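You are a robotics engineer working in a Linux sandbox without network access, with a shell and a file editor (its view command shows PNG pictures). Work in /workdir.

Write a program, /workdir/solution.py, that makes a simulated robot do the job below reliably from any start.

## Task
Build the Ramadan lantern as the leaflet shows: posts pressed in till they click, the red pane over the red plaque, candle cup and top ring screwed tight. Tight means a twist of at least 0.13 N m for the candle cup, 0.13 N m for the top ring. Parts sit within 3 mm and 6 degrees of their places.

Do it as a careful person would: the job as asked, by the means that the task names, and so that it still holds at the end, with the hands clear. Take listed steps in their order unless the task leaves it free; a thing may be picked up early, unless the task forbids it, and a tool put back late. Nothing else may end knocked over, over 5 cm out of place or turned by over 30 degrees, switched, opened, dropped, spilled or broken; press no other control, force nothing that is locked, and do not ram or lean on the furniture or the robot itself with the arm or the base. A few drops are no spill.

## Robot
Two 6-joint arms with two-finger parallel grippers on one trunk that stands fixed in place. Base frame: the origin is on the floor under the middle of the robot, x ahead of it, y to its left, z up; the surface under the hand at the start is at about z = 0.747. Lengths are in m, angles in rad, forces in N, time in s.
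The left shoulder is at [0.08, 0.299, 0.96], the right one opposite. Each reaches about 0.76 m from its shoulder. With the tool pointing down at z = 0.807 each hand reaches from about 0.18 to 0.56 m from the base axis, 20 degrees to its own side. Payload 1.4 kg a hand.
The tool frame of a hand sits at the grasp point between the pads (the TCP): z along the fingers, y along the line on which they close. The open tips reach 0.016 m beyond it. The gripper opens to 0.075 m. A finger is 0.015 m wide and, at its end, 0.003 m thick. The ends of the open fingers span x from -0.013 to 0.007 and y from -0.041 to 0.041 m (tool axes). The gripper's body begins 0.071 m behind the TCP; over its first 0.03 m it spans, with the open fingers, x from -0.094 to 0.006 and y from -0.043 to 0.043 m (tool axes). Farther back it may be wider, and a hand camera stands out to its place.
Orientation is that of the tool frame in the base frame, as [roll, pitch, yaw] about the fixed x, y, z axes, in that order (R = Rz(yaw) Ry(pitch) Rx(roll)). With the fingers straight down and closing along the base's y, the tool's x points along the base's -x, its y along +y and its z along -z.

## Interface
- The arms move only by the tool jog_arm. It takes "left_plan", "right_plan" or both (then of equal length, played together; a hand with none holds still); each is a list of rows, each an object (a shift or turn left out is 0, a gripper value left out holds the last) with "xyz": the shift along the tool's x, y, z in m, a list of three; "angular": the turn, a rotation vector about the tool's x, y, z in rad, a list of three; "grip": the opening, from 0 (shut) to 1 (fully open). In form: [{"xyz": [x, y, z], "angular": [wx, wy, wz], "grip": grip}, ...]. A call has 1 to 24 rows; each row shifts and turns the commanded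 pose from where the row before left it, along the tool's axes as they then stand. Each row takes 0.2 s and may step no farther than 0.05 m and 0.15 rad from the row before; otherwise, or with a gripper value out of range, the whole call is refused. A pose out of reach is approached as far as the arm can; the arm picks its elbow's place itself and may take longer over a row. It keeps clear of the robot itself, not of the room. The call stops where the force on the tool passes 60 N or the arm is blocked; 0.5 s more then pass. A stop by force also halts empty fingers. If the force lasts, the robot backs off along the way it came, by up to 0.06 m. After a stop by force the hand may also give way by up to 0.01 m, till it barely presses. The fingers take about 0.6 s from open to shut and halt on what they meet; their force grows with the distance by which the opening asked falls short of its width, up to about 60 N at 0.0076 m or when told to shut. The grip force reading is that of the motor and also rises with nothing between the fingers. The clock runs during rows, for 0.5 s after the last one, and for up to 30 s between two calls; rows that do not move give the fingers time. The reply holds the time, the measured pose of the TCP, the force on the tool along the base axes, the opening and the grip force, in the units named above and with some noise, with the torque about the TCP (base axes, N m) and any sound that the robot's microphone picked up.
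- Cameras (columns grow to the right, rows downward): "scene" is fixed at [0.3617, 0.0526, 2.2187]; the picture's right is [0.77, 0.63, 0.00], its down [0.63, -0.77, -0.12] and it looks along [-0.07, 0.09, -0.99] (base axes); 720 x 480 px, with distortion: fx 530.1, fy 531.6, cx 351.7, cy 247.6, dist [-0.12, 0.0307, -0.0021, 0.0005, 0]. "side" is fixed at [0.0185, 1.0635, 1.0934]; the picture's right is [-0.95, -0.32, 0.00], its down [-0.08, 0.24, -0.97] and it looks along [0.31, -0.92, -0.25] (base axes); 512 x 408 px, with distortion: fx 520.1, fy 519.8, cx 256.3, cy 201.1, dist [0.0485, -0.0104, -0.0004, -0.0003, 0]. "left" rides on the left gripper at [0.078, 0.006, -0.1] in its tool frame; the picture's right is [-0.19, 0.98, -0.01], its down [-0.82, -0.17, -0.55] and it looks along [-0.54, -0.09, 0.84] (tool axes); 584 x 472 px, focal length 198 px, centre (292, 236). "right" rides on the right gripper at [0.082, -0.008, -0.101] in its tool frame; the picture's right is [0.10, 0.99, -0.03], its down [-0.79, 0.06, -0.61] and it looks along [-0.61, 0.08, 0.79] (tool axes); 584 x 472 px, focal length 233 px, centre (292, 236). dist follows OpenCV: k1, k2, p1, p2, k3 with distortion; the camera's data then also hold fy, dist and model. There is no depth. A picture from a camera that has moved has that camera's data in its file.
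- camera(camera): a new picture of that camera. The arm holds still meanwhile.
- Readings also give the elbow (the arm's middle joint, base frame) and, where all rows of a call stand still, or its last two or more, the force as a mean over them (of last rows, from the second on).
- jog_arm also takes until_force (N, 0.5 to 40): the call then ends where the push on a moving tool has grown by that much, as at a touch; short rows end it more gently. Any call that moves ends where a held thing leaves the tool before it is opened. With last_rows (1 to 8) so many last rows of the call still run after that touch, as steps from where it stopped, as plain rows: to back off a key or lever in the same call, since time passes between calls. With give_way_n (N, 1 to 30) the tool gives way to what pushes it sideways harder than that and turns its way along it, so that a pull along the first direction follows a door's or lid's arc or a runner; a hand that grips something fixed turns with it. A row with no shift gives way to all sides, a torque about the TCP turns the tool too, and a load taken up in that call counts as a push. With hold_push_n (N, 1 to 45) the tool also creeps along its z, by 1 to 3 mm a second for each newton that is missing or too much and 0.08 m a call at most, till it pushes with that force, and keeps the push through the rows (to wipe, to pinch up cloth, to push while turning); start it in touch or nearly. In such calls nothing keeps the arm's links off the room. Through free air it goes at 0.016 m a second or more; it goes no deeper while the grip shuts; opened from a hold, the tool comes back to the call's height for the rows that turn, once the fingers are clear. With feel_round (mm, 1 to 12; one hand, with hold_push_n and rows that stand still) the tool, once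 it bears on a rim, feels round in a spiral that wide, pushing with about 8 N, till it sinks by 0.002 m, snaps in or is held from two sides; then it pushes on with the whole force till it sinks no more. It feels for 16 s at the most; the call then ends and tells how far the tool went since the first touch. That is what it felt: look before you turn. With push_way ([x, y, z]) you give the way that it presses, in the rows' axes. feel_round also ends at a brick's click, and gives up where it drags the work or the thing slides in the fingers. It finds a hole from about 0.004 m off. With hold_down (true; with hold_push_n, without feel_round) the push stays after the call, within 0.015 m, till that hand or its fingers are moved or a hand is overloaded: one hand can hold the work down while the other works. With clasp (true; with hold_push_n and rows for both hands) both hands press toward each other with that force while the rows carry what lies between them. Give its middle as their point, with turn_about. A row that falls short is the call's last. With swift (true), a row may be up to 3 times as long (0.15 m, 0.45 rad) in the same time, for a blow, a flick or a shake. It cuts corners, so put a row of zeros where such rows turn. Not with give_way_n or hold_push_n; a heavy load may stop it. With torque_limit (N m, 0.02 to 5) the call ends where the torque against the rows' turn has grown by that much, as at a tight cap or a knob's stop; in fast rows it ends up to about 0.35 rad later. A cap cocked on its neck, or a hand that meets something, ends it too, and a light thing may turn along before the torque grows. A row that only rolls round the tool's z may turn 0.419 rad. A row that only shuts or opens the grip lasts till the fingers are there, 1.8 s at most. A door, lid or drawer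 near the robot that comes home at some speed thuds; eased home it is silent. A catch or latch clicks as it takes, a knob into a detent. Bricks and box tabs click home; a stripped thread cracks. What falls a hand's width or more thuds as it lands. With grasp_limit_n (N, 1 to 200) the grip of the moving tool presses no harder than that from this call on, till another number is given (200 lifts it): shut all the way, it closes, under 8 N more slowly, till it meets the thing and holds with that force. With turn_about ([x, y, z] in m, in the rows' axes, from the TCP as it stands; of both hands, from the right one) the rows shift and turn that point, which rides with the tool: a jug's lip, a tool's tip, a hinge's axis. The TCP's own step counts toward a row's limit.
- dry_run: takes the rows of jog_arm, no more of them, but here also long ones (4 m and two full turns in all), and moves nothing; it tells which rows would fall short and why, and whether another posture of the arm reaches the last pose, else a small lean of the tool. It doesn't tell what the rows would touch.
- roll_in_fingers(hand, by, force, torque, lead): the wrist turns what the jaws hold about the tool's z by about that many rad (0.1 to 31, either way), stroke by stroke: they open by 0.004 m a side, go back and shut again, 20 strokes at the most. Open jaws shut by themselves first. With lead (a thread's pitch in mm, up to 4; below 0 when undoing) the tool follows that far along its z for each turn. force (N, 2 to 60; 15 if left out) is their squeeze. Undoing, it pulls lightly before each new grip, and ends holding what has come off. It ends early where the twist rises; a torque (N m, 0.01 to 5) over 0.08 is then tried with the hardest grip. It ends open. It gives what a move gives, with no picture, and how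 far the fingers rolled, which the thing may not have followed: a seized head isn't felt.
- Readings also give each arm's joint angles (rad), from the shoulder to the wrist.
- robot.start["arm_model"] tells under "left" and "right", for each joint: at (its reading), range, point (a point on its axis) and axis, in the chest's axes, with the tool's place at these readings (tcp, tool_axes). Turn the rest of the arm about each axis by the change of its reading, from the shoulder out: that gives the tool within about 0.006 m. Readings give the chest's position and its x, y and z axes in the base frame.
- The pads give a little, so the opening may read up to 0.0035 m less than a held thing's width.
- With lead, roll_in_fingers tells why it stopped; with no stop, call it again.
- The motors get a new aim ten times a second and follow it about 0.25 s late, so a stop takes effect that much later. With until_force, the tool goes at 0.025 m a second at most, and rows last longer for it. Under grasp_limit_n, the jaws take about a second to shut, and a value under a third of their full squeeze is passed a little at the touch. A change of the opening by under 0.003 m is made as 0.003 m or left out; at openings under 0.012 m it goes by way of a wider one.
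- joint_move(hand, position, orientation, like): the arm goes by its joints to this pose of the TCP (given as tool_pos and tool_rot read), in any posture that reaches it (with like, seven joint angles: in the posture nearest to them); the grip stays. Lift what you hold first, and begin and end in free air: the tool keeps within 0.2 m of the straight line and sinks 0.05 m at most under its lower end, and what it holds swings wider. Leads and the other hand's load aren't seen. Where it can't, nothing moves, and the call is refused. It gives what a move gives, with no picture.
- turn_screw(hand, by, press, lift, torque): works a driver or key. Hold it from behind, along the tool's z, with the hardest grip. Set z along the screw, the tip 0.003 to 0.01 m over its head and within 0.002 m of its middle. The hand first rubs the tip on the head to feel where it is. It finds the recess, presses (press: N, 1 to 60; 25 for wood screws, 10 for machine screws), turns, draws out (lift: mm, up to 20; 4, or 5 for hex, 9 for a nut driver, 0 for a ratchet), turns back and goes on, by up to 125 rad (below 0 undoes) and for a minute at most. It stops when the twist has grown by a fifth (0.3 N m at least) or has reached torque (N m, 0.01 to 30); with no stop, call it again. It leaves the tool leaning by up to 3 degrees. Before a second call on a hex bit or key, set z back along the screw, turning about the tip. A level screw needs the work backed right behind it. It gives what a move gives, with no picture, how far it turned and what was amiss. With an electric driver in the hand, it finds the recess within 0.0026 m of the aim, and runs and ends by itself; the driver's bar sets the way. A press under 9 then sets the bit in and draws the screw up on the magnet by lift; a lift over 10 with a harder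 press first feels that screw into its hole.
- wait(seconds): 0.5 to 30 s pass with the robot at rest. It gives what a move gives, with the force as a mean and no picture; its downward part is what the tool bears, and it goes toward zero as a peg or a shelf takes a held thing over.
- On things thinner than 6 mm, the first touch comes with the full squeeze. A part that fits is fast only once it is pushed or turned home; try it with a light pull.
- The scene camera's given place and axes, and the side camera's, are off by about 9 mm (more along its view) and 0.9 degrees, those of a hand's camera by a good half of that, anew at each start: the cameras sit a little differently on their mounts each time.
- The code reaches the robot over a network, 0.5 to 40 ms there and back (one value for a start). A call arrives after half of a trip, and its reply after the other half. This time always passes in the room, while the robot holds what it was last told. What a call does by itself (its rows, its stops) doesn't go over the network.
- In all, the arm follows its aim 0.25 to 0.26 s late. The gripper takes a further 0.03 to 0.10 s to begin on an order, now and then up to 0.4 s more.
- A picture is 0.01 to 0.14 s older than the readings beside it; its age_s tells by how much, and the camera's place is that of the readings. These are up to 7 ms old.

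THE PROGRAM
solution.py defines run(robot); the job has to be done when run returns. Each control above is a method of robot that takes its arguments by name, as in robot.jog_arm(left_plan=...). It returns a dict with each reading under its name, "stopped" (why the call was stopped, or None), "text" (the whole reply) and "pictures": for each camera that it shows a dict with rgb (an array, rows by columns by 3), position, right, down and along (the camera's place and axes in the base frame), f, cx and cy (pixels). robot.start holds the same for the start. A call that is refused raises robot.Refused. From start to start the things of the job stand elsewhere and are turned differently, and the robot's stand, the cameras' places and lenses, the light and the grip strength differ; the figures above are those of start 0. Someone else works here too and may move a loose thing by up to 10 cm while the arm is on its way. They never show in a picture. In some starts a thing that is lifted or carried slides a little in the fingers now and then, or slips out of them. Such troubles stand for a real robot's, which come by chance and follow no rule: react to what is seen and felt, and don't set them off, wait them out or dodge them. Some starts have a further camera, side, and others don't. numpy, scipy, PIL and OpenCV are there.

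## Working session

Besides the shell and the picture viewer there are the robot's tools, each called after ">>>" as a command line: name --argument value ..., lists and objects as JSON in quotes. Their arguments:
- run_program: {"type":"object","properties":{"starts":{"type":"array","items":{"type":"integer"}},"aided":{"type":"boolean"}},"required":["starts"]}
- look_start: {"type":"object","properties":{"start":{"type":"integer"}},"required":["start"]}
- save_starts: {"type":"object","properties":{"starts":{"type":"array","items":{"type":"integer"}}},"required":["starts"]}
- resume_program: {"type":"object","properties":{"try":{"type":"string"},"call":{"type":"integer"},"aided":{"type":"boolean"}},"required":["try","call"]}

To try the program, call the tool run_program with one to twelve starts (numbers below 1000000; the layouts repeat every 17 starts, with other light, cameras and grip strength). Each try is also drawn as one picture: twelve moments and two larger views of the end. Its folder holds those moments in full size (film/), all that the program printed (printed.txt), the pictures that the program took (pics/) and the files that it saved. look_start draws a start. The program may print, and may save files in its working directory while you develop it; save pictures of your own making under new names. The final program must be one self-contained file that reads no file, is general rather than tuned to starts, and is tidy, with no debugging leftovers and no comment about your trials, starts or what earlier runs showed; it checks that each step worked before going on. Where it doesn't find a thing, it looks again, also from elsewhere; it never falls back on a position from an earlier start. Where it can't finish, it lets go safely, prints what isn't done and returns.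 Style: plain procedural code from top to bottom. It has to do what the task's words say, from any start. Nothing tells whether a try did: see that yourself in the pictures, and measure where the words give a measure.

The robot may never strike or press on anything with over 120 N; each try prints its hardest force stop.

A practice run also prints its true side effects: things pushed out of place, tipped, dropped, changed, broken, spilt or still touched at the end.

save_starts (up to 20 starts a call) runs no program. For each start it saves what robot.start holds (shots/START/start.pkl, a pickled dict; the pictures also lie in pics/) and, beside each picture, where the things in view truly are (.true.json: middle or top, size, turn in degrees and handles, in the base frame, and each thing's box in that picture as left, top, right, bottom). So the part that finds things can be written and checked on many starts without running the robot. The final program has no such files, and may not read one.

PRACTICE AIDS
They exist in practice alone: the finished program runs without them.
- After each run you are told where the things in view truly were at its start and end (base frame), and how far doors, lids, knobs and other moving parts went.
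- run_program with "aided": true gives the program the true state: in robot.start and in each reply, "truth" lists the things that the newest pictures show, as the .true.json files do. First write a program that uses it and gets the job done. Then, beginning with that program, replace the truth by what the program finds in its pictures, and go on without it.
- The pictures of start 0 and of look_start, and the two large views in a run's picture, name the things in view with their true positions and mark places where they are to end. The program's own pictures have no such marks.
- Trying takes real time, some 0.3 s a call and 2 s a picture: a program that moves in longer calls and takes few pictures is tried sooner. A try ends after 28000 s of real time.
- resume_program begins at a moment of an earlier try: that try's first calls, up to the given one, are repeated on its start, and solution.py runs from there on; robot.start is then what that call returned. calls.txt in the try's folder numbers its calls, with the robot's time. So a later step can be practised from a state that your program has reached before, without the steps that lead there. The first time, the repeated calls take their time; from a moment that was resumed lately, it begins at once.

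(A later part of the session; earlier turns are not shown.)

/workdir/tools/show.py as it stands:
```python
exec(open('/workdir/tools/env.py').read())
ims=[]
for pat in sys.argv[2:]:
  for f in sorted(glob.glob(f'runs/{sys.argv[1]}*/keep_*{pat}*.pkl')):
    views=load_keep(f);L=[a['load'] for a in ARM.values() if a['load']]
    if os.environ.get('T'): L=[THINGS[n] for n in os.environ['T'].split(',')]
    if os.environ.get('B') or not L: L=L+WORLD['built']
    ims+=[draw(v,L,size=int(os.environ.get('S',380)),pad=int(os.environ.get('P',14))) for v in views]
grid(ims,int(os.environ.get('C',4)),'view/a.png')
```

>>> run_program --starts '[124,125,126,127,128,136,137,139,140,141,144,145]'

```text
start 124: the program ran to its end; ended at 1760 s after 1055 calls; force stops 0; side effects: none; picture: runs/043_start124/film.png
truly, at the start (base frame, m): lantern plinth middle [0.462, 0.002, 0.762], turned -92.0 degrees; lantern candle middle [0.463, -0.397, 0.788], turned -21.0 degrees; red glass pane middle [0.38, -0.416, 0.809], turned 91.0 degrees; yellow glass pane middle [0.253, -0.432, 0.809], turned 79.0 degrees; green glass pane middle [0.305, -0.416, 0.809], turned 80.0 degrees; blue glass pane middle [0.324, -0.414, 0.809], turned 81.0 degrees; lantern roof middle [0.261, -0.235, 0.797], turned -20.0 degrees; candle cup middle [0.517, 0.268, 0.774], turned -108.0 degrees; corner post middle [0.345, 0.398, 0.815], turned 87.0 degrees; corner post middle [0.316, 0.331, 0.816], turned -97.0 degrees; corner post middle [0.39, 0.388, 0.816], turned -97.0 degrees; corner post middle [0.381, 0.323, 0.816], turned -97.0 degrees; top ring middle [0.401, 0.257, 0.766], turned -13.0 degrees; pane board middle [0.336, -0.371, 0.762], turned -88.0 degrees;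 post board middle [0.415, 0.29, 0.759], turned -97.0 degrees; lantern leaflet middle [0.634, -0.096, 0.88], turned -98.0 degrees
truly, at the end (base frame, m): lantern plinth middle [0.283, 0.043, 0.762], turned -167.0 degrees; red glass pane middle [0.274, 0.08, 0.818], turned -167.0 degrees; yellow glass pane middle [0.245, 0.034, 0.818], turned -77.0 degrees; green glass pane middle [0.292, 0.004, 0.818], turned 13.0 degrees; blue glass pane middle [0.322, 0.052, 0.818], turned -77.0 degrees; lantern roof middle [0.284, 0.043, 0.903], turned 103.0 degrees; candle cup middle [0.283, 0.043, 0.782], turned 34.0 degrees; corner post middle [0.331, 0.013, 0.814], turned 14.0 degrees; corner post middle [0.254, -0.005, 0.814], turned -167.0 degrees; corner post middle [0.313, 0.09, 0.814], turned -167.0 degrees; corner post middle [0.236, 0.072, 0.814], turned -166.0 degrees; top ring middle [0.284, 0.043, 0.957], turned 71.0 degrees; pane board middle [0.336, -0.371, 0.762], turned -88.0 degrees; small yellow t-shirt middle [0.454, 0.548, 0.784], its own corners (two of the hem, then the upper outer ends) [[0.527, 0.489, 0.753], [0.351, 0.485, 0.756], [0.386, 0.55, 0.752], [0.475, 0.549, 0.752]], the middle of its top edge [0.391, 0.572, 0.753], 18% lying open; washing tub middle [0.461, 0.538, 0.788], turned -5.0 degrees
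built ['plinth', 'cup', 'candle', 'post 3', 'post 4', 'post 1', 'post 2', 'green', 'blue', 'yellow', 'red', 'roof', 'ring']
Trouble: the ring isn't in the jaws.
The lantern is built.

start 125: the program ran to its end; ended at 1590 s after 978 calls; force stops 0; side effects: none; picture: runs/043_start125/film.png
truly, at the start (base frame, m): lantern plinth middle [0.337, 0.392, 0.767], turned -168.0 degrees; lantern candle middle [0.546, 0.251, 0.796], turned -120.0 degrees; red glass pane middle [0.601, 0.07, 0.82], turned -61.0 degrees; green glass pane middle [0.546, 0.057, 0.82], turned 130.0 degrees; blue glass pane middle [0.521, 0.013, 0.82], turned 130.0 degrees; yellow glass pane middle [0.654, 0.11, 0.82], turned -50.0 degrees; lantern roof middle [0.468, 0.19, 0.809], turned -65.0 degrees; candle cup middle [0.23, 0.605, 0.78], turned -101.0 degrees; corner post middle [0.02, 0.623, 0.826], turned 127.0 degrees; corner post middle [0.048, 0.582, 0.827], turned 131.0 degrees; corner post middle [0.036, 0.671, 0.826], turned 140.0 degrees; corner post middle [0.103, 0.629, 0.827], turned 131.0 degrees; top ring middle [0.15, 0.641, 0.772], turned -90.0 degrees; post board middle [0.155, 0.633, 0.764], turned -49.0 degrees; small yellow t-shirt middle [-0.029, 0.838, 0.788], its own corners (two of the hem, then the upper outer ends) [[0.064, 0.853, 0.757], [-0.051, 0.719, 0.76], [-0.076, 0.789, 0.756], [-0.016, 0.855, 0.756]], the middle of its top edge [-0.089, 0.807, 0.757], 18% lying open; washing tub middle [-0.017, 0.836, 0.792], turned 43.0 degrees
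truly, at the end (base frame, m): lantern plinth middle [0.357, 0.466, 0.767], turned 164.0 degrees; lantern candle middle [0.357, 0.466, 0.821], turned -139.0 degrees; red glass pane middle [0.369, 0.507, 0.829], turned -16.0 degrees; green glass pane middle [0.316, 0.477, 0.829], turned -106.0 degrees; blue glass pane middle [0.346, 0.423, 0.829], turned 164.0 degrees; yellow glass pane middle [0.399, 0.453, 0.829], turned 74.0 degrees; lantern roof middle [0.357, 0.466, 0.923], turned -17.0 degrees; candle cup middle [0.357, 0.465, 0.79], turned -109.0 degrees; corner post middle [0.411, 0.495, 0.824], turned 74.0 degrees; corner post middle [0.387, 0.412, 0.824], turned -15.0 degrees; corner post middle [0.327, 0.519, 0.824], turned -15.0 degrees; corner post middle [0.304, 0.436, 0.824], turned -16.0 degrees; top ring middle [0.357, 0.466, 0.983], turned 102.0 degrees; post board middle [0.155, 0.633, 0.764], turned -49.0 degrees; lantern leaflet middle [0.58, 0.557, 0.884], turned -47.0 degrees
built ['plinth', 'cup', 'candle', 'post 2', 'post 4', 'post 1', 'post 3', 'blue', 'yellow', 'green', 'red', 'roof', 'ring']
The lantern is built.

start 126: the program ran to its end; ended at 1570 s after 1001 calls; force stops 0; side effects: none; picture: runs/043_start126/film.png
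truly, at the start (base frame, m): lantern plinth middle [0.505, 0.128, 0.762], turned 114.0 degrees; lantern candle middle [0.56, -0.177, 0.791], turned 135.0 degrees; red glass pane middle [0.392, -0.316, 0.815], turned 91.0 degrees; green glass pane middle [0.452, -0.315, 0.815], turned -89.0 degrees; blue glass pane middle [0.492, -0.328, 0.815], turned -80.0 degrees; yellow glass pane middle [0.332, -0.317, 0.815], turned 91.0 degrees; lantern roof middle [0.316, -0.148, 0.801], turned 3.0 degrees; candle cup middle [0.596, 0.354, 0.775], turned -152.0 degrees; corner post middle [0.356, 0.452, 0.821], turned 102.0 degrees; corner post middle [0.364, 0.403, 0.822], turned 2.0 degrees; corner post middle [0.439, 0.472, 0.822], turned 3.0 degrees; corner post middle [0.432, 0.374, 0.821], turned 84.0 degrees; top ring middle [0.53, 0.46, 0.767], turned -114.0 degrees; pane board middle [0.448, -0.253, 0.763], turned -89.0 degrees; small yellow t-shirt middle [0.495, 0.652, 0.783], its own corners (two of the hem, then the upper outer ends) [[0.572, 0.596, 0.752], [0.395, 0.584, 0.755], [0.428, 0.651, 0.751], [0.517, 0.654, 0.751]], the middle of its top edge [0.431, 0.672, 0.752], 18% lying open; post board middle [0.476, 0.367, 0.759], turned -93.0 degrees
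truly, at the end (base frame, m): lantern plinth middle [0.336, 0.073, 0.762], turned 99.0 degrees; lantern candle middle [0.335, 0.073, 0.816], turned 137.0 degrees; red glass pane middle [0.379, 0.08, 0.824], turned -81.0 degrees; green glass pane middle [0.329, 0.116, 0.824], turned 9.0 degrees; blue glass pane middle [0.293, 0.065, 0.824], turned -81.0 degrees; yellow glass pane middle [0.343, 0.03, 0.824], turned 9.0 degrees; lantern roof middle [0.336, 0.073, 0.918], turned 98.0 degrees; candle cup middle [0.336, 0.072, 0.785], turned 20.0 degrees; corner post middle [0.299, 0.023, 0.819], turned -82.0 degrees; corner post middle [0.372, 0.122, 0.819], turned 98.0 degrees; corner post middle [0.286, 0.109, 0.819], turned 9.0 degrees; top ring middle [0.336, 0.073, 0.977], turned -97.0 degrees; small yellow t-shirt middle [0.495, 0.652, 0.783], its own corners (two of the hem, then the upper outer ends) [[0.572, 0.596, 0.752], [0.395, 0.584, 0.755], [0.428, 0.651, 0.751], [0.517, 0.654, 0.751]], the middle of its top edge [0.431, 0.672, 0.752], 18% lying open; washing tub middle [0.502, 0.642, 0.786], turned -2.0 degrees; pane board middle [0.448, -0.253, 0.763], turned -89.0 degrees
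built ['plinth', 'cup', 'candle', 'post 3', 'post 4', 'post 1', 'post 2', 'blue', 'yellow', 'green', 'red', 'roof', 'ring']
The lantern is built.

start 127: the program ran to its end; ended at 1866 s after 1178 calls; force stops 0; side effects: none; picture: runs/043_start127/film.png
truly, at the start (base frame, m): lantern plinth middle [0.355, 0.358, 0.774], turned -66.0 degrees; lantern candle middle [0.622, 0.245, 0.803], turned 60.0 degrees; red glass pane middle [0.583, 0.042, 0.826], turned -54.0 degrees; green glass pane middle [0.638, 0.085, 0.826], turned 120.0 degrees; blue glass pane middle [0.548, 0.029, 0.826], turned 124.0 degrees; yellow glass pane middle [0.51, 0.018, 0.826], turned -40.0 degrees; lantern roof middle [0.466, 0.153, 0.816], turned 10.0 degrees; candle cup middle [0.206, 0.511, 0.787], turned -168.0 degrees; corner post middle [0.003, 0.623, 0.834], turned 131.0 degrees; corner post middle [0.079, 0.57, 0.833], turned 136.0 degrees; corner post middle [0.074, 0.656, 0.833], turned 121.0 degrees; corner post middle [0.105, 0.616, 0.834], turned -49.0 degrees; top ring middle [0.132, 0.78, 0.771], turned 107.0 degrees; post board middle [0.156, 0.62, 0.771], turned -49.0 degrees; small yellow t-shirt middle [-0.034, 0.83, 0.795], its own corners (two of the hem, then the upper outer ends) [[0.059, 0.845, 0.764], [-0.055, 0.711, 0.767], [-0.081, 0.781, 0.763], [-0.021, 0.847, 0.763]], the middle of its top edge [-0.093, 0.798, 0.764], 18% lying open; washing tub middle [-0.022, 0.828, 0.799], turned 43.0 degrees
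truly, at the end (base frame, m): lantern plinth middle [0.364, 0.421, 0.774], turned -112.0 degrees; red glass pane middle [0.325, 0.438, 0.836], turned 68.0 degrees; green glass pane middle [0.349, 0.381, 0.836], turned 158.0 degrees; blue glass pane middle [0.405, 0.405, 0.836], turned -112.0 degrees; yellow glass pane middle [0.381, 0.461, 0.836], turned -22.0 degrees; lantern roof middle [0.365, 0.421, 0.93], turned 67.0 degrees; candle cup middle [0.365, 0.421, 0.797], turned -141.0 degrees; corner post middle [0.389, 0.364, 0.831], turned -23.0 degrees; corner post middle [0.341, 0.477, 0.831], turned 158.0 degrees; corner post middle [0.309, 0.397, 0.831], turned 68.0 degrees; corner post middle [0.422, 0.445, 0.831], turned -113.0 degrees; top ring middle [0.365, 0.421, 0.989], turned 146.0 degrees; post board middle [0.157, 0.619, 0.771], turned -49.0 degrees; lantern leaflet middle [0.558, 0.571, 0.891], turned -47.0 degrees
built ['plinth', 'cup', 'candle', 'post 1', 'post 2', 'post 3', 'post 4', 'blue', 'yellow', 'green', 'red', 'roof', 'ring']
The lantern is built.

start 128: the program ran to its end; ended at 1868 s after 1145 calls; force stops 0; side effects: none; picture: runs/043_start128/film.png
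truly, at the start (base frame, m): lantern plinth middle [0.412, 0.341, 0.771], turned 133.0 degrees; lantern candle middle [0.676, 0.191, 0.799], turned -165.0 degrees; red glass pane middle [0.541, 0.019, 0.822], turned -71.0 degrees; blue glass pane middle [0.669, 0.079, 0.822], turned -81.0 degrees; yellow glass pane middle [0.612, 0.059, 0.822], turned 104.0 degrees; green glass pane middle [0.587, 0.059, 0.822], turned 113.0 degrees; lantern roof middle [0.553, 0.176, 0.812], turned -166.0 degrees; candle cup middle [0.232, 0.756, 0.784], turned 116.0 degrees; corner post middle [0.046, 0.61, 0.83], turned -48.0 degrees; corner post middle [0.094, 0.558, 0.83], turned 132.0 degrees; corner post middle [0.08, 0.644, 0.829], turned -52.0 degrees; corner post middle [0.145, 0.605, 0.83], turned 132.0 degrees; top ring middle [0.183, 0.582, 0.776], turned -158.0 degrees; post board middle [0.195, 0.61, 0.768], turned -48.0 degrees; small yellow t-shirt middle [0.006, 0.832, 0.793], its own corners (two of the hem, then the upper outer ends) [[0.1, 0.845, 0.762], [-0.017, 0.713, 0.765], [-0.041, 0.784, 0.761], [0.02, 0.848, 0.761]], the middle of its top edge [-0.053, 0.801, 0.762], 18% lying open; washing tub middle [0.019, 0.83, 0.801], turned 42.0 degrees
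truly, at the end (base frame, m): lantern plinth middle [0.369, 0.405, 0.771], turned 71.0 degrees; lantern candle middle [0.369, 0.405, 0.823], turned -137.0 degrees; red glass pane middle [0.409, 0.392, 0.831], turned 71.0 degrees; blue glass pane middle [0.382, 0.445, 0.831], turned -19.0 degrees; yellow glass pane middle [0.328, 0.419, 0.831], turned -109.0 degrees; green glass pane middle [0.355, 0.365, 0.831], turned 161.0 degrees; lantern roof middle [0.368, 0.406, 0.922], turned -109.0 degrees; candle cup middle [0.369, 0.405, 0.793], turned -71.0 degrees; corner post middle [0.422, 0.432, 0.827], turned -109.0 degrees; corner post middle [0.395, 0.352, 0.827], turned 71.0 degrees; corner post middle [0.342, 0.459, 0.827], turned -19.0 degrees; corner post middle [0.315, 0.379, 0.827], turned 71.0 degrees; top ring middle [0.368, 0.406, 0.98], turned 58.0 degrees; post board middle [0.195, 0.61, 0.768], turned -48.0 degrees; lantern leaflet middle [0.584, 0.562, 0.889], turned -49.0 degrees
built ['plinth', 'cup', 'candle', 'post 4', 'post 3', 'post 1', 'post 2', 'yellow', 'green', 'blue', 'red', 'roof', 'ring']
Trouble: the roof doesn't seem to sit right.
The lantern is built.

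start 136: the program ran to its end; ended at 1500 s after 1000 calls; force stops 0; side effects: none; picture: runs/043_start136/film.png
truly, at the start (base frame, m): lantern plinth middle [0.357, 0.129, 0.761], turned 100.0 degrees; lantern candle middle [0.394, -0.147, 0.788], turned -9.0 degrees; red glass pane middle [0.232, -0.193, 0.809], turned -107.0 degrees; blue glass pane middle [0.422, -0.215, 0.809], turned 86.0 degrees; yellow glass pane middle [0.331, -0.239, 0.809], turned 83.0 degrees; green glass pane middle [0.309, -0.222, 0.809], turned -100.0 degrees; lantern roof middle [0.287, -0.075, 0.8], turned 28.0 degrees; candle cup middle [0.265, 0.347, 0.773], turned -63.0 degrees; corner post middle [0.239, 0.555, 0.816], turned -89.0 degrees; corner post middle [0.242, 0.469, 0.815], turned -99.0 degrees; corner post middle [0.292, 0.574, 0.815], turned 98.0 degrees; corner post middle [0.328, 0.484, 0.815], turned 78.0 degrees; top ring middle [0.402, 0.586, 0.76], turned 19.0 degrees; pane board middle [0.355, -0.173, 0.762], turned -97.0 degrees; post board middle [0.345, 0.463, 0.758], turned -89.0 degrees; lantern leaflet middle [0.604, 0.169, 0.88], turned -89.0 degrees
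truly, at the end (base frame, m): lantern plinth middle [0.341, 0.11, 0.761], turned 52.0 degrees; lantern candle middle [0.341, 0.11, 0.81], turned -84.0 degrees; red glass pane middle [0.372, 0.086, 0.818], turned -128.0 degrees; blue glass pane middle [0.365, 0.141, 0.818], turned 142.0 degrees; yellow glass pane middle [0.309, 0.135, 0.818], turned 52.0 degrees; green glass pane middle [0.316, 0.08, 0.818], turned -38.0 degrees; lantern roof middle [0.342, 0.111, 0.904], turned 142.0 degrees; candle cup middle [0.341, 0.11, 0.782], turned 140.0 degrees; corner post middle [0.396, 0.117, 0.814], turned -128.0 degrees; corner post middle [0.347, 0.055, 0.814], turned 142.0 degrees; corner post middle [0.334, 0.166, 0.814], turned 51.0 degrees; corner post middle [0.285, 0.104, 0.814], turned 52.0 degrees; top ring middle [0.342, 0.111, 0.958], turned -49.0 degrees; post board middle [0.345, 0.463, 0.758], turned -89.0 degrees; small yellow t-shirt middle [0.327, 0.738, 0.784], its own corners (two of the hem, then the upper outer ends) [[0.408, 0.69, 0.753], [0.234, 0.661, 0.756], [0.26, 0.731, 0.752], [0.348, 0.742, 0.752]], the middle of its top edge [0.261, 0.752, 0.753], 18% lying open; washing tub middle [0.335, 0.729, 0.789], turned 3.0 degrees
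built ['plinth', 'cup', 'candle', 'post 3', 'post 4', 'post 1', 'post 2', 'yellow', 'green', 'blue', 'red', 'roof', 'ring']
The lantern is built.

start 137: the program ran to its end; ended at 1634 s after 1120 calls; force stops 0; side effects: none; picture: runs/043_start137/film.png
truly, at the start (base frame, m): lantern plinth middle [0.449, 0.159, 0.767], turned 58.0 degrees; lantern candle middle [0.562, -0.277, 0.796], turned -27.0 degrees; red glass pane middle [0.439, -0.235, 0.82], turned -90.0 degrees; blue glass pane middle [0.474, -0.23, 0.82], turned 101.0 degrees; green glass pane middle [0.379, -0.235, 0.82], turned 90.0 degrees; yellow glass pane middle [0.319, -0.234, 0.82], turned -90.0 degrees; lantern roof middle [0.405, -0.094, 0.81], turned 7.0 degrees; candle cup middle [0.543, 0.33, 0.781], turned -4.0 degrees; corner post middle [0.322, 0.536, 0.827], turned 175.0 degrees; corner post middle [0.323, 0.486, 0.828], turned -92.0 degrees; corner post middle [0.394, 0.529, 0.827], turned 99.0 degrees; corner post middle [0.372, 0.476, 0.827], turned 76.0 degrees; top ring middle [0.468, 0.441, 0.772], turned 129.0 degrees; pane board middle [0.437, -0.173, 0.769], turned -90.0 degrees; post board middle [0.435, 0.451, 0.764], turned -92.0 degrees; lantern leaflet middle [0.694, 0.135, 0.885], turned -90.0 degrees
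truly, at the end (base frame, m): lantern plinth middle [0.314, 0.079, 0.767], turned 3.0 degrees; lantern candle middle [0.314, 0.079, 0.821], turned -19.0 degrees; red glass pane middle [0.315, 0.036, 0.829], turned -177.0 degrees; blue glass pane middle [0.358, 0.081, 0.829], turned 92.0 degrees; green glass pane middle [0.312, 0.123, 0.829], turned 3.0 degrees; yellow glass pane middle [0.27, 0.077, 0.829], turned -88.0 degrees; lantern roof middle [0.314, 0.079, 0.923], turned 92.0 degrees; candle cup middle [0.314, 0.079, 0.79], turned 51.0 degrees; corner post middle [0.359, 0.038, 0.825], turned 3.0 degrees; corner post middle [0.273, 0.034, 0.825], turned -177.0 degrees; corner post middle [0.269, 0.121, 0.825], turned -87.0 degrees; corner post middle [0.355, 0.125, 0.825], turned 3.0 degrees; top ring middle [0.314, 0.079, 0.983], turned 105.0 degrees; post board middle [0.435, 0.451, 0.764], turned -92.0 degrees; small yellow t-shirt middle [0.451, 0.726, 0.789], its own corners (two of the hem, then the upper outer ends) [[0.53, 0.673, 0.758], [0.354, 0.654, 0.761], [0.384, 0.723, 0.757], [0.473, 0.729, 0.757]], the middle of its top edge [0.387, 0.744, 0.758], 18% lying open; washing tub middle [0.459, 0.717, 0.796], turned 0.0 degrees
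built ['plinth', 'cup', 'candle', 'post 3', 'post 4', 'post 1', 'post 2', 'green', 'yellow', 'blue', 'red', 'roof', 'ring']
The lantern is built.

start 139: the program ran to its end; ended at 1796 s after 1092 calls; force stops 0; side effects: none; picture: runs/043_start139/film.png
truly, at the start (base frame, m): lantern plinth middle [0.423, 0.258, 0.756], turned -133.0 degrees; lantern candle middle [0.595, 0.085, 0.784], turned 58.0 degrees; red glass pane middle [0.656, 0.048, 0.807], turned -63.0 degrees; yellow glass pane middle [0.528, -0.069, 0.807], turned -50.0 degrees; green glass pane middle [0.626, -0.007, 0.807], turned -41.0 degrees; blue glass pane middle [0.592, -0.032, 0.807], turned -49.0 degrees; lantern roof middle [0.421, 0.075, 0.793], turned -45.0 degrees; candle cup middle [0.288, 0.479, 0.769], turned 174.0 degrees; corner post middle [0.058, 0.547, 0.814], turned 36.0 degrees; corner post middle [0.098, 0.49, 0.814], turned 125.0 degrees; corner post middle [0.115, 0.587, 0.814], turned -55.0 degrees; corner post middle [0.155, 0.53, 0.814], turned 125.0 degrees; top ring middle [0.214, 0.575, 0.76], turned 82.0 degrees; post board middle [0.205, 0.528, 0.753], turned -55.0 degrees; small yellow t-shirt middle [0.021, 0.746, 0.777], its own corners (two of the hem, then the upper outer ends) [[0.115, 0.756, 0.746], [-0.007, 0.628, 0.75], [-0.028, 0.699, 0.746], [0.035, 0.762, 0.746]], the middle of its top edge [-0.04, 0.717, 0.746], 18% lying open; washing tub middle [0.033, 0.743, 0.783], turned 40.0 degrees
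truly, at the end (base frame, m): lantern plinth middle [0.401, 0.357, 0.756], turned -140.0 degrees; lantern candle middle [0.402, 0.356, 0.808], turned 84.0 degrees; red glass pane middle [0.374, 0.389, 0.816], turned 40.0 degrees; yellow glass pane middle [0.369, 0.329, 0.816], turned -50.0 degrees; green glass pane middle [0.428, 0.324, 0.816], turned 40.0 degrees; blue glass pane middle [0.433, 0.383, 0.816], turned -50.0 degrees; lantern roof middle [0.401, 0.356, 0.907], turned -50.0 degrees; candle cup middle [0.401, 0.356, 0.778], turned 148.0 degrees; corner post middle [0.342, 0.361, 0.811], turned 40.0 degrees; corner post middle [0.406, 0.415, 0.811], turned 40.0 degrees; corner post middle [0.396, 0.297, 0.811], turned -140.0 degrees; corner post middle [0.46, 0.351, 0.811], turned 131.0 degrees; top ring middle [0.401, 0.356, 0.965], turned 98.0 degrees; post board middle [0.205, 0.528, 0.753], turned -55.0 degrees; lantern leaflet middle [0.589, 0.456, 0.873], turned -50.0 degrees; small yellow t-shirt middle [0.021, 0.746, 0.777], its own corners (two of the hem, then the upper outer ends) [[0.115, 0.756, 0.746], [-0.007, 0.628, 0.75], [-0.028, 0.699, 0.746], [0.035, 0.762, 0.746]], the middle of its top edge [-0.04, 0.717, 0.746], 18% lying open
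built ['plinth', 'cup', 'candle', 'post 2', 'post 1', 'post 4', 'post 3', 'green', 'blue', 'yellow', 'red', 'roof', 'ring']
Trouble: the left hand can't reach that far.
The lantern is built.

start 140: the program ran to its end; ended at 2186 s after 1232 calls; force stops 0; side effects: none; picture: runs/043_start140/film.png
truly, at the start (base frame, m): lantern plinth middle [0.486, 0.422, 0.765], turned -51.0 degrees; lantern candle middle [0.746, 0.223, 0.792], turned -54.0 degrees; red glass pane middle [0.634, 0.019, 0.814], turned -40.0 degrees; blue glass pane middle [0.716, 0.149, 0.814], turned -41.0 degrees; yellow glass pane middle [0.664, 0.074, 0.814], turned 142.0 degrees; green glass pane middle [0.755, 0.182, 0.814], turned 144.0 degrees; lantern roof middle [0.551, 0.177, 0.804], turned 93.0 degrees; candle cup middle [0.27, 0.506, 0.778], turned -80.0 degrees; corner post middle [0.078, 0.598, 0.821], turned -59.0 degrees; corner post middle [0.112, 0.541, 0.821], turned -59.0 degrees; corner post middle [0.143, 0.61, 0.82], turned 34.0 degrees; corner post middle [0.169, 0.576, 0.821], turned -59.0 degrees; top ring middle [0.202, 0.617, 0.77], turned -74.0 degrees; post board middle [0.216, 0.571, 0.762], turned -59.0 degrees; small yellow t-shirt middle [0.001, 0.774, 0.787], its own corners (two of the hem, then the upper outer ends) [[0.092, 0.8, 0.756], [-0.006, 0.653, 0.76], [-0.04, 0.72, 0.756], [0.012, 0.792, 0.756]], the middle of its top edge [-0.055, 0.736, 0.757], 18% lying open; washing tub middle [0.013, 0.774, 0.79], turned 50.0 degrees
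truly, at the end (base frame, m): lantern plinth middle [0.396, 0.424, 0.765], turned -141.0 degrees; red glass pane middle [0.372, 0.455, 0.822], turned 39.0 degrees; blue glass pane middle [0.366, 0.398, 0.822], turned -51.0 degrees; yellow glass pane middle [0.421, 0.392, 0.822], turned -141.0 degrees; green glass pane middle [0.427, 0.448, 0.822], turned 129.0 degrees; lantern roof middle [0.397, 0.424, 0.908], turned 128.0 degrees; candle cup middle [0.397, 0.424, 0.786], turned 60.0 degrees; corner post middle [0.452, 0.418, 0.818], turned -51.0 degrees; corner post middle [0.402, 0.48, 0.818], turned -51.0 degrees; corner post middle [0.341, 0.43, 0.818], turned 38.0 degrees; corner post middle [0.391, 0.368, 0.818], turned 129.0 degrees; top ring middle [0.397, 0.424, 0.963], turned -92.0 degrees; post board middle [0.216, 0.571, 0.762], turned -59.0 degrees; lantern leaflet middle [0.593, 0.598, 0.884], turned -39.0 degrees
built ['plinth', 'cup', 'candle', 'post 3', 'post 4', 'post 1', 'post 2', 'yellow', 'green', 'blue', 'red', 'roof', 'ring']
Trouble: the left hand has met something.
Trouble: out of reach.
The lantern is built.

start 141: the program ran to its end; ended at 1644 s after 1025 calls; force stops 0; side effects: none; picture: runs/043_start141/film.png
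truly, at the start (base frame, m): lantern plinth middle [0.462, 0.002, 0.762], turned -92.0 degrees; lantern candle middle [0.463, -0.397, 0.788], turned -21.0 degrees; red glass pane middle [0.38, -0.416, 0.809], turned 91.0 degrees; yellow glass pane middle [0.253, -0.432, 0.809], turned 79.0 degrees; green glass pane middle [0.305, -0.416, 0.809], turned 80.0 degrees; blue glass pane middle [0.324, -0.414, 0.809], turned 81.0 degrees; lantern roof middle [0.261, -0.234, 0.797], turned -20.0 degrees; candle cup middle [0.517, 0.268, 0.774], turned -108.0 degrees; corner post middle [0.345, 0.398, 0.815], turned 87.0 degrees; corner post middle [0.316, 0.331, 0.816], turned -97.0 degrees; corner post middle [0.39, 0.388, 0.816], turned -97.0 degrees; corner post middle [0.381, 0.323, 0.816], turned -97.0 degrees; top ring middle [0.401, 0.257, 0.766], turned -13.0 degrees; pane board middle [0.336, -0.371, 0.762], turned -88.0 degrees; post board middle [0.415, 0.29, 0.759], turned -97.0 degrees; lantern leaflet middle [0.634, -0.096, 0.88], turned -98.0 degrees
truly, at the end (base frame, m): lantern plinth middle [0.29, 0.039, 0.762], turned 178.0 degrees; lantern candle middle [0.29, 0.038, 0.81], turned 25.0 degrees; red glass pane middle [0.292, 0.078, 0.818], turned 179.0 degrees; yellow glass pane middle [0.251, 0.039, 0.818], turned -92.0 degrees; green glass pane middle [0.29, -0.001, 0.818], turned -1.0 degrees; blue glass pane middle [0.33, 0.037, 0.818], turned -92.0 degrees; lantern roof middle [0.291, 0.039, 0.903], turned 88.0 degrees; candle cup middle [0.29, 0.038, 0.782], turned -8.0 degrees; corner post middle [0.329, -0.002, 0.814], turned -1.0 degrees; corner post middle [0.25, 0.0, 0.814], turned 88.0 degrees; corner post middle [0.252, 0.079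, 0.814], turned 88.0 degrees; corner post middle [0.331, 0.077, 0.814], turned -91.0 degrees; top ring middle [0.291, 0.039, 0.957], turned -65.0 degrees; pane board middle [0.335, -0.371, 0.762], turned -88.0 degrees; small yellow t-shirt middle [0.454, 0.548, 0.784], its own corners (two of the hem, then the upper outer ends) [[0.527, 0.489, 0.753], [0.351, 0.485, 0.756], [0.386, 0.55, 0.752], [0.475, 0.549, 0.752]], the middle of its top edge [0.391, 0.572, 0.753], 18% lying open; washing tub middle [0.461, 0.538, 0.788], turned -5.0 degrees
built ['plinth', 'cup', 'candle', 'post 3', 'post 4', 'post 1', 'post 2', 'green', 'blue', 'yellow', 'red', 'roof', 'ring']
The lantern is built.

start 144: the program ran to its end; ended at 1824 s after 1186 calls; force stops 0; side effects: none; picture: runs/043_start144/film.png
truly, at the start (base frame, m): lantern plinth middle [0.355, 0.358, 0.774], turned -66.0 degrees; lantern candle middle [0.622, 0.245, 0.803], turned 60.0 degrees; red glass pane middle [0.583, 0.042, 0.826], turned -54.0 degrees; green glass pane middle [0.638, 0.085, 0.826], turned 120.0 degrees; blue glass pane middle [0.548, 0.029, 0.826], turned 124.0 degrees; yellow glass pane middle [0.51, 0.018, 0.826], turned -40.0 degrees; lantern roof middle [0.466, 0.153, 0.816], turned 10.0 degrees; candle cup middle [0.206, 0.511, 0.787], turned -168.0 degrees; corner post middle [0.003, 0.623, 0.834], turned 131.0 degrees; corner post middle [0.079, 0.57, 0.833], turned 136.0 degrees; corner post middle [0.074, 0.656, 0.833], turned 121.0 degrees; corner post middle [0.105, 0.616, 0.834], turned -49.0 degrees; top ring middle [0.133, 0.781, 0.772], turned 106.0 degrees; post board middle [0.156, 0.62, 0.771], turned -49.0 degrees; small yellow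 t-shirt middle [-0.034, 0.83, 0.795], its own corners (two of the hem, then the upper outer ends) [[0.059, 0.845, 0.764], [-0.055, 0.711, 0.767], [-0.081, 0.781, 0.763], [-0.021, 0.847, 0.763]], the middle of its top edge [-0.093, 0.798, 0.764], 18% lying open; washing tub middle [-0.022, 0.828, 0.799], turned 43.0 degrees
truly, at the end (base frame, m): lantern plinth middle [0.364, 0.418, 0.774], turned -111.0 degrees; lantern candle middle [0.365, 0.418, 0.828], turned 161.0 degrees; red glass pane middle [0.324, 0.434, 0.836], turned 69.0 degrees; green glass pane middle [0.349, 0.378, 0.836], turned 159.0 degrees; blue glass pane middle [0.405, 0.403, 0.836], turned -111.0 degrees; yellow glass pane middle [0.38, 0.459, 0.836], turned -21.0 degrees; lantern roof middle [0.365, 0.419, 0.93], turned 69.0 degrees; candle cup middle [0.365, 0.418, 0.797], turned 143.0 degrees; corner post middle [0.309, 0.393, 0.831], turned -111.0 degrees; corner post middle [0.39, 0.362, 0.831], turned 68.0 degrees; corner post middle [0.421, 0.443, 0.831], turned 69.0 degrees; corner post middle [0.34, 0.474, 0.831], turned -112.0 degrees; top ring middle [0.365, 0.419, 0.989], turned 148.0 degrees; post board middle [0.157, 0.619, 0.771], turned -49.0 degrees; lantern leaflet middle [0.558, 0.571, 0.891], turned -47.0 degrees
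built ['plinth', 'cup', 'candle', 'post 1', 'post 3', 'post 2', 'post 4', 'blue', 'yellow', 'green', 'red', 'roof', 'ring']
Trouble: the post 2 has slipped out.
The lantern is built.

start 145: the program ran to its end; ended at 1789 s after 1113 calls; force stops 0; side effects: none; picture: runs/043_start145/film.png
truly, at the start (base frame, m): lantern plinth middle [0.412, 0.341, 0.771], turned 133.0 degrees; lantern candle middle [0.676, 0.191, 0.799], turned -165.0 degrees; red glass pane middle [0.541, 0.019, 0.822], turned -71.0 degrees; blue glass pane middle [0.669, 0.079, 0.822], turned -81.0 degrees; yellow glass pane middle [0.612, 0.059, 0.822], turned 104.0 degrees; green glass pane middle [0.587, 0.059, 0.822], turned 113.0 degrees; lantern roof middle [0.553, 0.176, 0.812], turned -166.0 degrees; candle cup middle [0.232, 0.756, 0.784], turned 116.0 degrees; corner post middle [0.046, 0.61, 0.83], turned -48.0 degrees; corner post middle [0.094, 0.558, 0.83], turned 132.0 degrees; corner post middle [0.08, 0.644, 0.829], turned -52.0 degrees; corner post middle [0.145, 0.605, 0.83], turned 132.0 degrees; top ring middle [0.183, 0.582, 0.776], turned -158.0 degrees; post board middle [0.195, 0.61, 0.768], turned -48.0 degrees; small yellow t-shirt middle [0.006, 0.832, 0.793], its own corners (two of the hem, then the upper outer ends) [[0.1, 0.845, 0.762], [-0.017, 0.713, 0.765], [-0.041, 0.784, 0.761], [0.02, 0.848, 0.761]], the middle of its top edge [-0.053, 0.801, 0.762], 18% lying open; washing tub middle [0.019, 0.83, 0.801], turned 42.0 degrees
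truly, at the end (base frame, m): lantern plinth middle [0.371, 0.406, 0.771], turned 73.0 degrees; lantern candle middle [0.371, 0.406, 0.823], turned -171.0 degrees; red glass pane middle [0.411, 0.394, 0.831], turned 73.0 degrees; blue glass pane middle [0.383, 0.446, 0.831], turned -17.0 degrees; yellow glass pane middle [0.331, 0.419, 0.831], turned -107.0 degrees; green glass pane middle [0.358, 0.366, 0.831], turned 163.0 degrees; lantern roof middle [0.37, 0.406, 0.922], turned -107.0 degrees; candle cup middle [0.37, 0.406, 0.793], turned 71.0 degrees; corner post middle [0.423, 0.434, 0.827], turned -107.0 degrees; corner post middle [0.398, 0.353, 0.827], turned 74.0 degrees; corner post middle [0.342, 0.458, 0.827], turned -108.0 degrees; corner post middle [0.318, 0.378, 0.827], turned 72.0 degrees; top ring middle [0.37, 0.406, 0.98], turned 56.0 degrees; post board middle [0.195, 0.61, 0.768], turned -48.0 degrees; lantern leaflet middle [0.584, 0.562, 0.889], turned -49.0 degrees
built ['plinth', 'cup', 'candle', 'post 4', 'post 3', 'post 1', 'post 2', 'yellow', 'green', 'blue', 'red', 'roof', 'ring']
Trouble: out of reach.
The lantern is built.
```

```bash
cd /workdir && for s in 128 139 140 145 124; do echo == $s; grep -v "lantern\|TRUE" runs/043_start$s/log.txt | grep -B6 -A5 "^Trouble" | cut -c1-170; done
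```

```text
== 128
#877    at [ 0.1  -1.68  3.64]
#882    tap [ 0.53 -0.24 -5.31] F [-1.8 -0.4 -1.2] M [-0.02, 0.02, 0.02] w 0.041
#884    held 0 0.765 [ 0.11  0.44 -0.05] [ 0.19 -0.23  0.03]
#884    seen [ 1.44 -0.   -5.51]
#885    down [1.48 0.04 0.42] F [2.5 0.3 0.3] M [-0.04, 0.06, 0.0] w 0.041
#889 seated roof 0.796 [10.43  0.03  1.18] [ 0.6  -1.9   0.17]
Trouble: the roof doesn't seem to sit right.
#889 == trouble889: sim 1508s real 2994s cpu 369s pics 222
#898 seated roof 0.833 [0.96 0.   0.73] [-0.04 -0.14  0.36]
#898 == roof: sim 1538s real 3033s cpu 381s pics 225
#908 closer ring 1.118 [-1.25 -0.02  1.32] [-0.32  1.11  0.53]
#908 option 1.93 left 82.0 [0.03 1.98 6.28]
== 139
#857      home [-0.02  0.08  0.57] [1.6, -1.0, -1.0]
#858    tap [-0.55 -1.25  0.57] F [ 0.4 -0.1  3.1] M [-0.04, 0.06, 0.01] w 0.021
#860    held 0 0.808 [ 0.57  2.82 -1.56] [-1.01  0.82 -5.85]
#860    seen [ 1.86  5.09 -0.31]
#863    held 0 0.837 [-0.22 -1.88  0.82] [ 1.21  0.17 -2.14]
#863    at [-5.29 -5.65  2.84]
Trouble: the left hand can't reach that far.
#863 == trouble863: sim 1411s real 2848s cpu 368s pics 216
#870 == overring: sim 1436s real 2894s cpu 369s pics 217
#872    held 1 0.928 [ 0.62  1.32 -0.63] [-0.29  0.75  2.34]
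#877    held 0 0.894 [-0.05  0.55 -0.44] [-0.02  0.42 -0.01]
#877    at [0.77 0.44 4.85]
== 140
#637    tap [3.93 0.78 0.21] F [-2.5 -2.1 23.1] M [0.66, -0.35, 0.1] w 0.002
#639    held 0 0.447 [-1.28  0.22  1.89] [0.16 0.53 0.16]
#639    seen [ 3.45 -0.63  7.25]
#642    held 0 0.489 [ 0.88 -0.09  0.47] [-0.12 -1.22 -0.06]
#642    at [ 4.7  -0.98  7.72]
#643      home [3.78 4.02 6.03] [-4.0, -3.4, 20.7]
Trouble: the left hand has met something.
#643 == trouble643: sim 1059s real 2115s cpu 269s pics 156
#644    returns 5
#644 handover left [25.52 -0.   84.18] [-0.97  0.   -0.25]
#654    held 1 0.748 [ 1.79 -0.22 -9.49] [-0.2  -0.13  0.42]
#663 gripped 0.003 F [-0.72 -1.34  0.96] M [0.01, 0.11, -0.02] w 0.002
--
#841 gripped 0.003 F [-2.14 -0.01  0.56] M [0.07, 0.01, 0.03] w 0.002
#843    returns 5
#843 handover left [25.52 -0.   84.18] [-0.97  0.   -0.25]
#852    held 1 0.73 [-5.22  0.49 -2.08] [ 0.22  0.42 -0.66]
#860 gripped 0.003 F [1.54 0.43 1.3 ] M [-0.18, 0.1, 0.07] w 0.002
#864    >> {'left hand out of reach, approached as far as the arm can': "row 8 (row 8: the arm can't take that pose from this posture; short by 0.035 m and 0.105 rad)"}
Trouble: out of reach.
#864 == trouble864: sim 1604s real 3259s cpu 454s pics 197
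#865 handover right [-11.71   0.    84.05] [ 0.29 -0.   -0.96]
#875    held 1 0.825 [ 2.17 -0.01  1.65] [ 0.21 -0.77 -0.02]
#887 gripped 0.003 F [-2.57  0.54  0.65] M [-0.03, -0.02, 0.02] w 0.002
#895 == overblue: sim 1672s real 3368s cpu 466s pics 201
== 145
#897    tap [ 0.4  -0.24 -4.69] F [-0.1  0.   1.6] M [0.01, 0.02, -0.04] w 0.021
#899    held 0 0.78 [-0.09  0.16 -0.35] [-1.55  0.82 -2.95]
#899    seen [-0.18  0.38 -4.94]
#905 seated ring 1.021 [0.25 0.15 4.15] [  0.36  -0.11 -26.16]
#905 strokes left 2.8 0.25
#909    >> {'left hand out of reach, approached as far as the arm can': 'row 1 (row 1: joint 4 at its end (1 is at the shoulder); short by 0.008 m and 0.0 rad)'}
Trouble: out of reach.
#909 == trouble909: sim 1557s real 3027s cpu 393s pics 226
#918 seated ring 1.062 [-0.47 -0.07  4.02] [ -0.05   0.5  153.72]
#918 strokes left 2.8 0.25
#925    on stud 0.699 [-0.    0.    3.87] [ 0.01 -0.    1.2 ]
#936 stroke left 1.895 [0.1, 0.07, 0.04, 0.07, 0.05, 0.03] 0.005 [2.8, 0.6, 14.0]
== 124
#759 seated roof 0.916 [ 0.71 -0.01 -0.23] [-0.09  0.01  0.18]
#759 == roof: sim 1291s real 2714s cpu 426s pics 198
#766 closer ring 1.073 [ 0.99 -0.06 -0.15] [-0.15 -1.46 -0.25]
#766 option 4.649 left 90.0 [-0.    2.13  6.  ]
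#769 pregrasp 1.109 0.3 [-1.15 -0.27 -0.6 ]
#776 gripped 0.021 F [-0.5   0.18  1.89] M [-0.05, 0.03, 0.03] w 0.024
Trouble: the ring isn't in the jaws.
#776 == trouble776: sim 1335s real 2789s cpu 442s pics 202
#786 closer ring 0.969 [0.38 0.31 2.49] [ 1.24 -4.49 -5.24]
#786 option 5.037 left 106.054 [-0.3   0.02 22.58]
#789 pregrasp 0.78 0.3 [-0.72  0.12 -1.25]
#796 gripped 0.044 F [-0.28 -0.26  6.57] M [-0.08, -0.11, 0.0] w 0.043
```

```bash
cd /workdir && grep -v "TRUE" runs/043_start140/log.txt | awk '/== post 2/{f=1} /trouble643/{f=0} f' | cut -c1-150 | head -60; ls runs/043_start140 | grep "keep_0[56]" | tr '\n' ' '
```

```text
#549 == post 2: sim 860s real 1718s cpu 214s pics 137
#559 closer yellow 1.057 [0.51 0.13 1.69] [-0.24 -0.08 -0.1 ]
#559 option 3.809 left 41.632 [-21.1  -0.   89. ]
#562 pregrasp 1.07 0.3 [-0.8  -2.52  0.76]
#563      home [-1.92  3.62  2.01] [-9.1, 2.6, -0.8]
#564      home [0.39 1.46 2.18] [-10.1, 2.0, -1.0]
#565      home [-0.41  0.65  1.12] [-11.0, 3.4, -1.3]
#569 gripped 0.003 F [-1.14  0.44  0.41] M [-0.03, 0.03, -0.04] w 0.002
#571    returns 5
#571 handover left [18.03 -0.   84.18] [-0.98  0.    0.2 ]
#581    held 1 0.84 [-1.71  0.45  2.11] [ 0.33  0.17 -0.38]
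#589 gripped 0.003 F [ 0.38 -0.19  0.42] M [-0.06, 0.05, 0.1] w 0.002
#593 handover right [-11.71   0.    84.05] [ 0.29 -0.   -0.96]
#602    held 1 0.931 [ 1.52  0.03 -0.85] [ 0.25 -0.    0.07]
#613 gripped 0.003 F [-0.38  1.88 -0.02] M [0.0, -0.05, -0.22] w 0.002
#622 == overyellow: sim 1024s real 2010s cpu 245s pics 148
#624    lantern right 46 0.349 [-0.09 -1.12  0.74] [ 0.7  -0.36 -0.54]
#624    lantern left 0 0.857 [-0.04  0.36  0.41] [ 0.06 -0.24 -0.1 ]
#624    held 1 0.464 [-5.51  0.32  1.36] [ 0.19  4.87 -0.15]
#629    lantern right 46 0.356 [ 0.24 -0.93  1.31] [ 0.6 -0.4 -0.5]
#629    lantern left 0 0.865 [ 0.26 -0.78  0.04] [ 0.02  0.05 -0.27]
#629    held 0 0.382 [-2.33  0.17  3.83] [ 0.1   1.42 -0.14]
#629    at [-1.05  0.99  9.8 ]
#630      home [2.55 3.82 3.82] [3.9, 0.7, 7.4]
#631      home [2.71 3.24 3.28] [3.0, 0.8, 8.3]
#633      home [2.45 3.63 2.48] [2.0, -0.3, 11.7]
#634      home [2.31 3.49 2.11] [-0.7, -0.8, 12.1]
#635      home [2.36 3.09 2.01] [-3.0, -0.6, 10.9]
#637    tap [3.93 0.78 0.21] F [-2.5 -2.1 23.1] M [0.66, -0.35, 0.1] w 0.002
#639    lantern right 46 0.341 [ 1.12 -2.2   3.28] [-0.25 -0.76 -0.43]
#639    lantern left 0 0.84 [-3.56 -1.28 -4.89] [-0.54  0.73  0.29]
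#639    held 0 0.447 [-1.28  0.22  1.89] [0.16 0.53 0.16]
#639    seen [ 3.45 -0.63  7.25]
#642    lantern right 46 0.366 [-14.13   7.77   5.54] [ 0.   -0.51 -6.35]
#642    lantern left 0 0.886 [1.   0.45 1.68] [-0.03 -0.16  0.03]
#642    held 0 0.489 [ 0.88 -0.09  0.47] [-0.12 -1.22 -0.06]
#642    at [ 4.7  -0.98  7.72]
#643      home [3.78 4.02 6.03] [-4.0, -3.4, 20.7]
Trouble: the left hand has met something.
keep_0502_seatedpost1.pkl keep_0513_closerpost2.pkl keep_0516_pregrasp.pkl keep_0531_measure.pkl keep_0536_measure.pkl keep_0541_measure.pkl keep_0549_seatedpost2.pkl keep_0559_closeryellow.pkl keep_0562_pregrasp.pkl keep_0581_measure.pkl keep_0602_measure.pkl keep_0624_measure.pkl keep_0624_nolantern.pkl keep_0629_measure.pkl keep_0629_nolantern.pkl keep_0639_measure.pkl keep_0639_nolantern.pkl keep_0642_measure.pkl keep_0642_nolantern.pkl keep_0654_measure.pkl keep_0676_measure.pkl keep_0698_measure.pkl 
```

```bash
cd /workdir && B=1 S=480 C=4 P=40 python3 tools/show.py 043_start140 0624_measure 0639_measure; grep -v "TRUE" runs/043_start140/log.txt | awk '/trouble643/{f=1} /== yellow/{f=0} f' | cut -c1-150 | head -30; grep "lantern right" runs/043_start140/log.txt | awk '{print $1,$5}' | tr '\n' ' '
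```

```text
#643 == trouble643: sim 1059s real 2115s cpu 269s pics 156
#644    returns 5
#644 handover left [25.52 -0.   84.18] [-0.97  0.   -0.25]
#654    held 1 0.748 [ 1.79 -0.22 -9.49] [-0.2  -0.13  0.42]
#663 gripped 0.003 F [-0.72 -1.34  0.96] M [0.01, 0.11, -0.02] w 0.002
#666 handover right [-11.71   0.    84.05] [ 0.29 -0.   -0.96]
#676    held 1 0.939 [2.25 0.53 0.52] [ 0.29 -1.43 -0.32]
#687 gripped 0.003 F [-3.36  0.69  0.57] M [0.05, -0.14, -0.07] w 0.002
#696 == overyellow: sim 1233s real 2505s cpu 341s pics 163
#698    lantern right 3 0.776 [3.1  4.39 3.76] [ 0.52 -0.45  0.13]
#698    lantern left 0 0.856 [-0.79 -2.02 -0.34] [ 0.05 -0.16 -0.08]
#698    held 1 0.906 [ 1.36  0.12 -0.67] [ 0.07 -0.13 -0.2 ]
#703    lantern right 0 0.823 [ 0.02  0.04 -0.13] [-0.14 -0.06 -0.02]
#703    lantern left 0 0.856 [ 0.07 -1.56  0.25] [ 0.27  0.13 -0.26]
#703    held 0 0.827 [0.16 0.12 0.66] [ 0.1   0.02 -0.12]
#703    at [1.49 1.42 5.9 ]
#709      home [-0.01 -0.46 -0.5 ] [1.6, -0.2, 0.3]
#711    tap [-0.18  0.22 -4.53] F [1.2 1.1 1.5] M [-0.04, 0.02, -0.07] w 0.002
#713    lantern right 0 0.822 [ 0.05 -0.27  0.1 ] [-0.14 -0.05 -0.  ]
#713    lantern left 0 0.863 [ 0.08 -0.03 -0.32] [ 0.01  0.05 -0.04]
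#713    held 0 0.782 [-0.29 -0.15 -1.06] [-0.04  0.01 -0.04]
#713    seen [-0.48  0.22 -5.42]
#714    down [-0.28  0.2  90.89] F [2.6 1.4 0.5] M [-0.03, 0.02, -0.04] w 0.002
#715    down [-0.08  0.86 79.69] F [ 2.  -0.1  1. ] M [-0.04, 0.03, -0.01] w 0.002
#716    down [ 0.68  0.67 55.73] F [0.1 0.  1.6] M [-0.02, 0.03, 0.01] w 0.002
#717    down [ 0.94  0.59 27.17] F [0.3 0.1 1.3] M [-0.05, 0.07, 0.02] w 0.002
#718    down [1.43 0.6  2.96] F [-0.4  0.4 -0.4] M [0.0, 0.05, 0.01] w 0.002
#722    lantern right 0 0.825 [-0.09  0.27 -0.11] [0.21 0.09 0.05]
#722    lantern left 0 0.865 [0.23 1.07 0.49] [-0.29 -0.11  0.24]
#722 seated yellow 1.031 [ 0.27  0.16 -0.7 ] [-0.04 -0.01 -0.07]
#109 0.8 #112 0.786 #116 0.733 #122 0.739 #325 0.798 #330 0.813 #340 0.787 #343 0.813 #348 0.797 #353 0.793 #380 0.783 #385 0.782 #391 0.776 #402 0.79 #428 0.709 #434 0.801 #444 0.787 #452 0.776 #481 0.865 #486 0.797 #493 0.826 #502 0.824 #531 0.807 #536 0.835 #541 0.81 #549 0.808 #624 0.349 #629 0.356 #639 0.341 #642 0.366 #698 0.776 #703 0.823 #713 0.822 #722 0.825 #794 0.778 #800 0.774 #810 0.779 #819 0.783 #897 0.825 #902 0.833 #908 0.874 #917 0.817 #945 0.583 #951 0.745 #955 0.741 #964 0.752 #993 0.805 #1000 0.818 #1005 0.895 #1010 0.888 #1039 0.663 #1045 0.793 #1051 0.792 #1057 0.738 
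```

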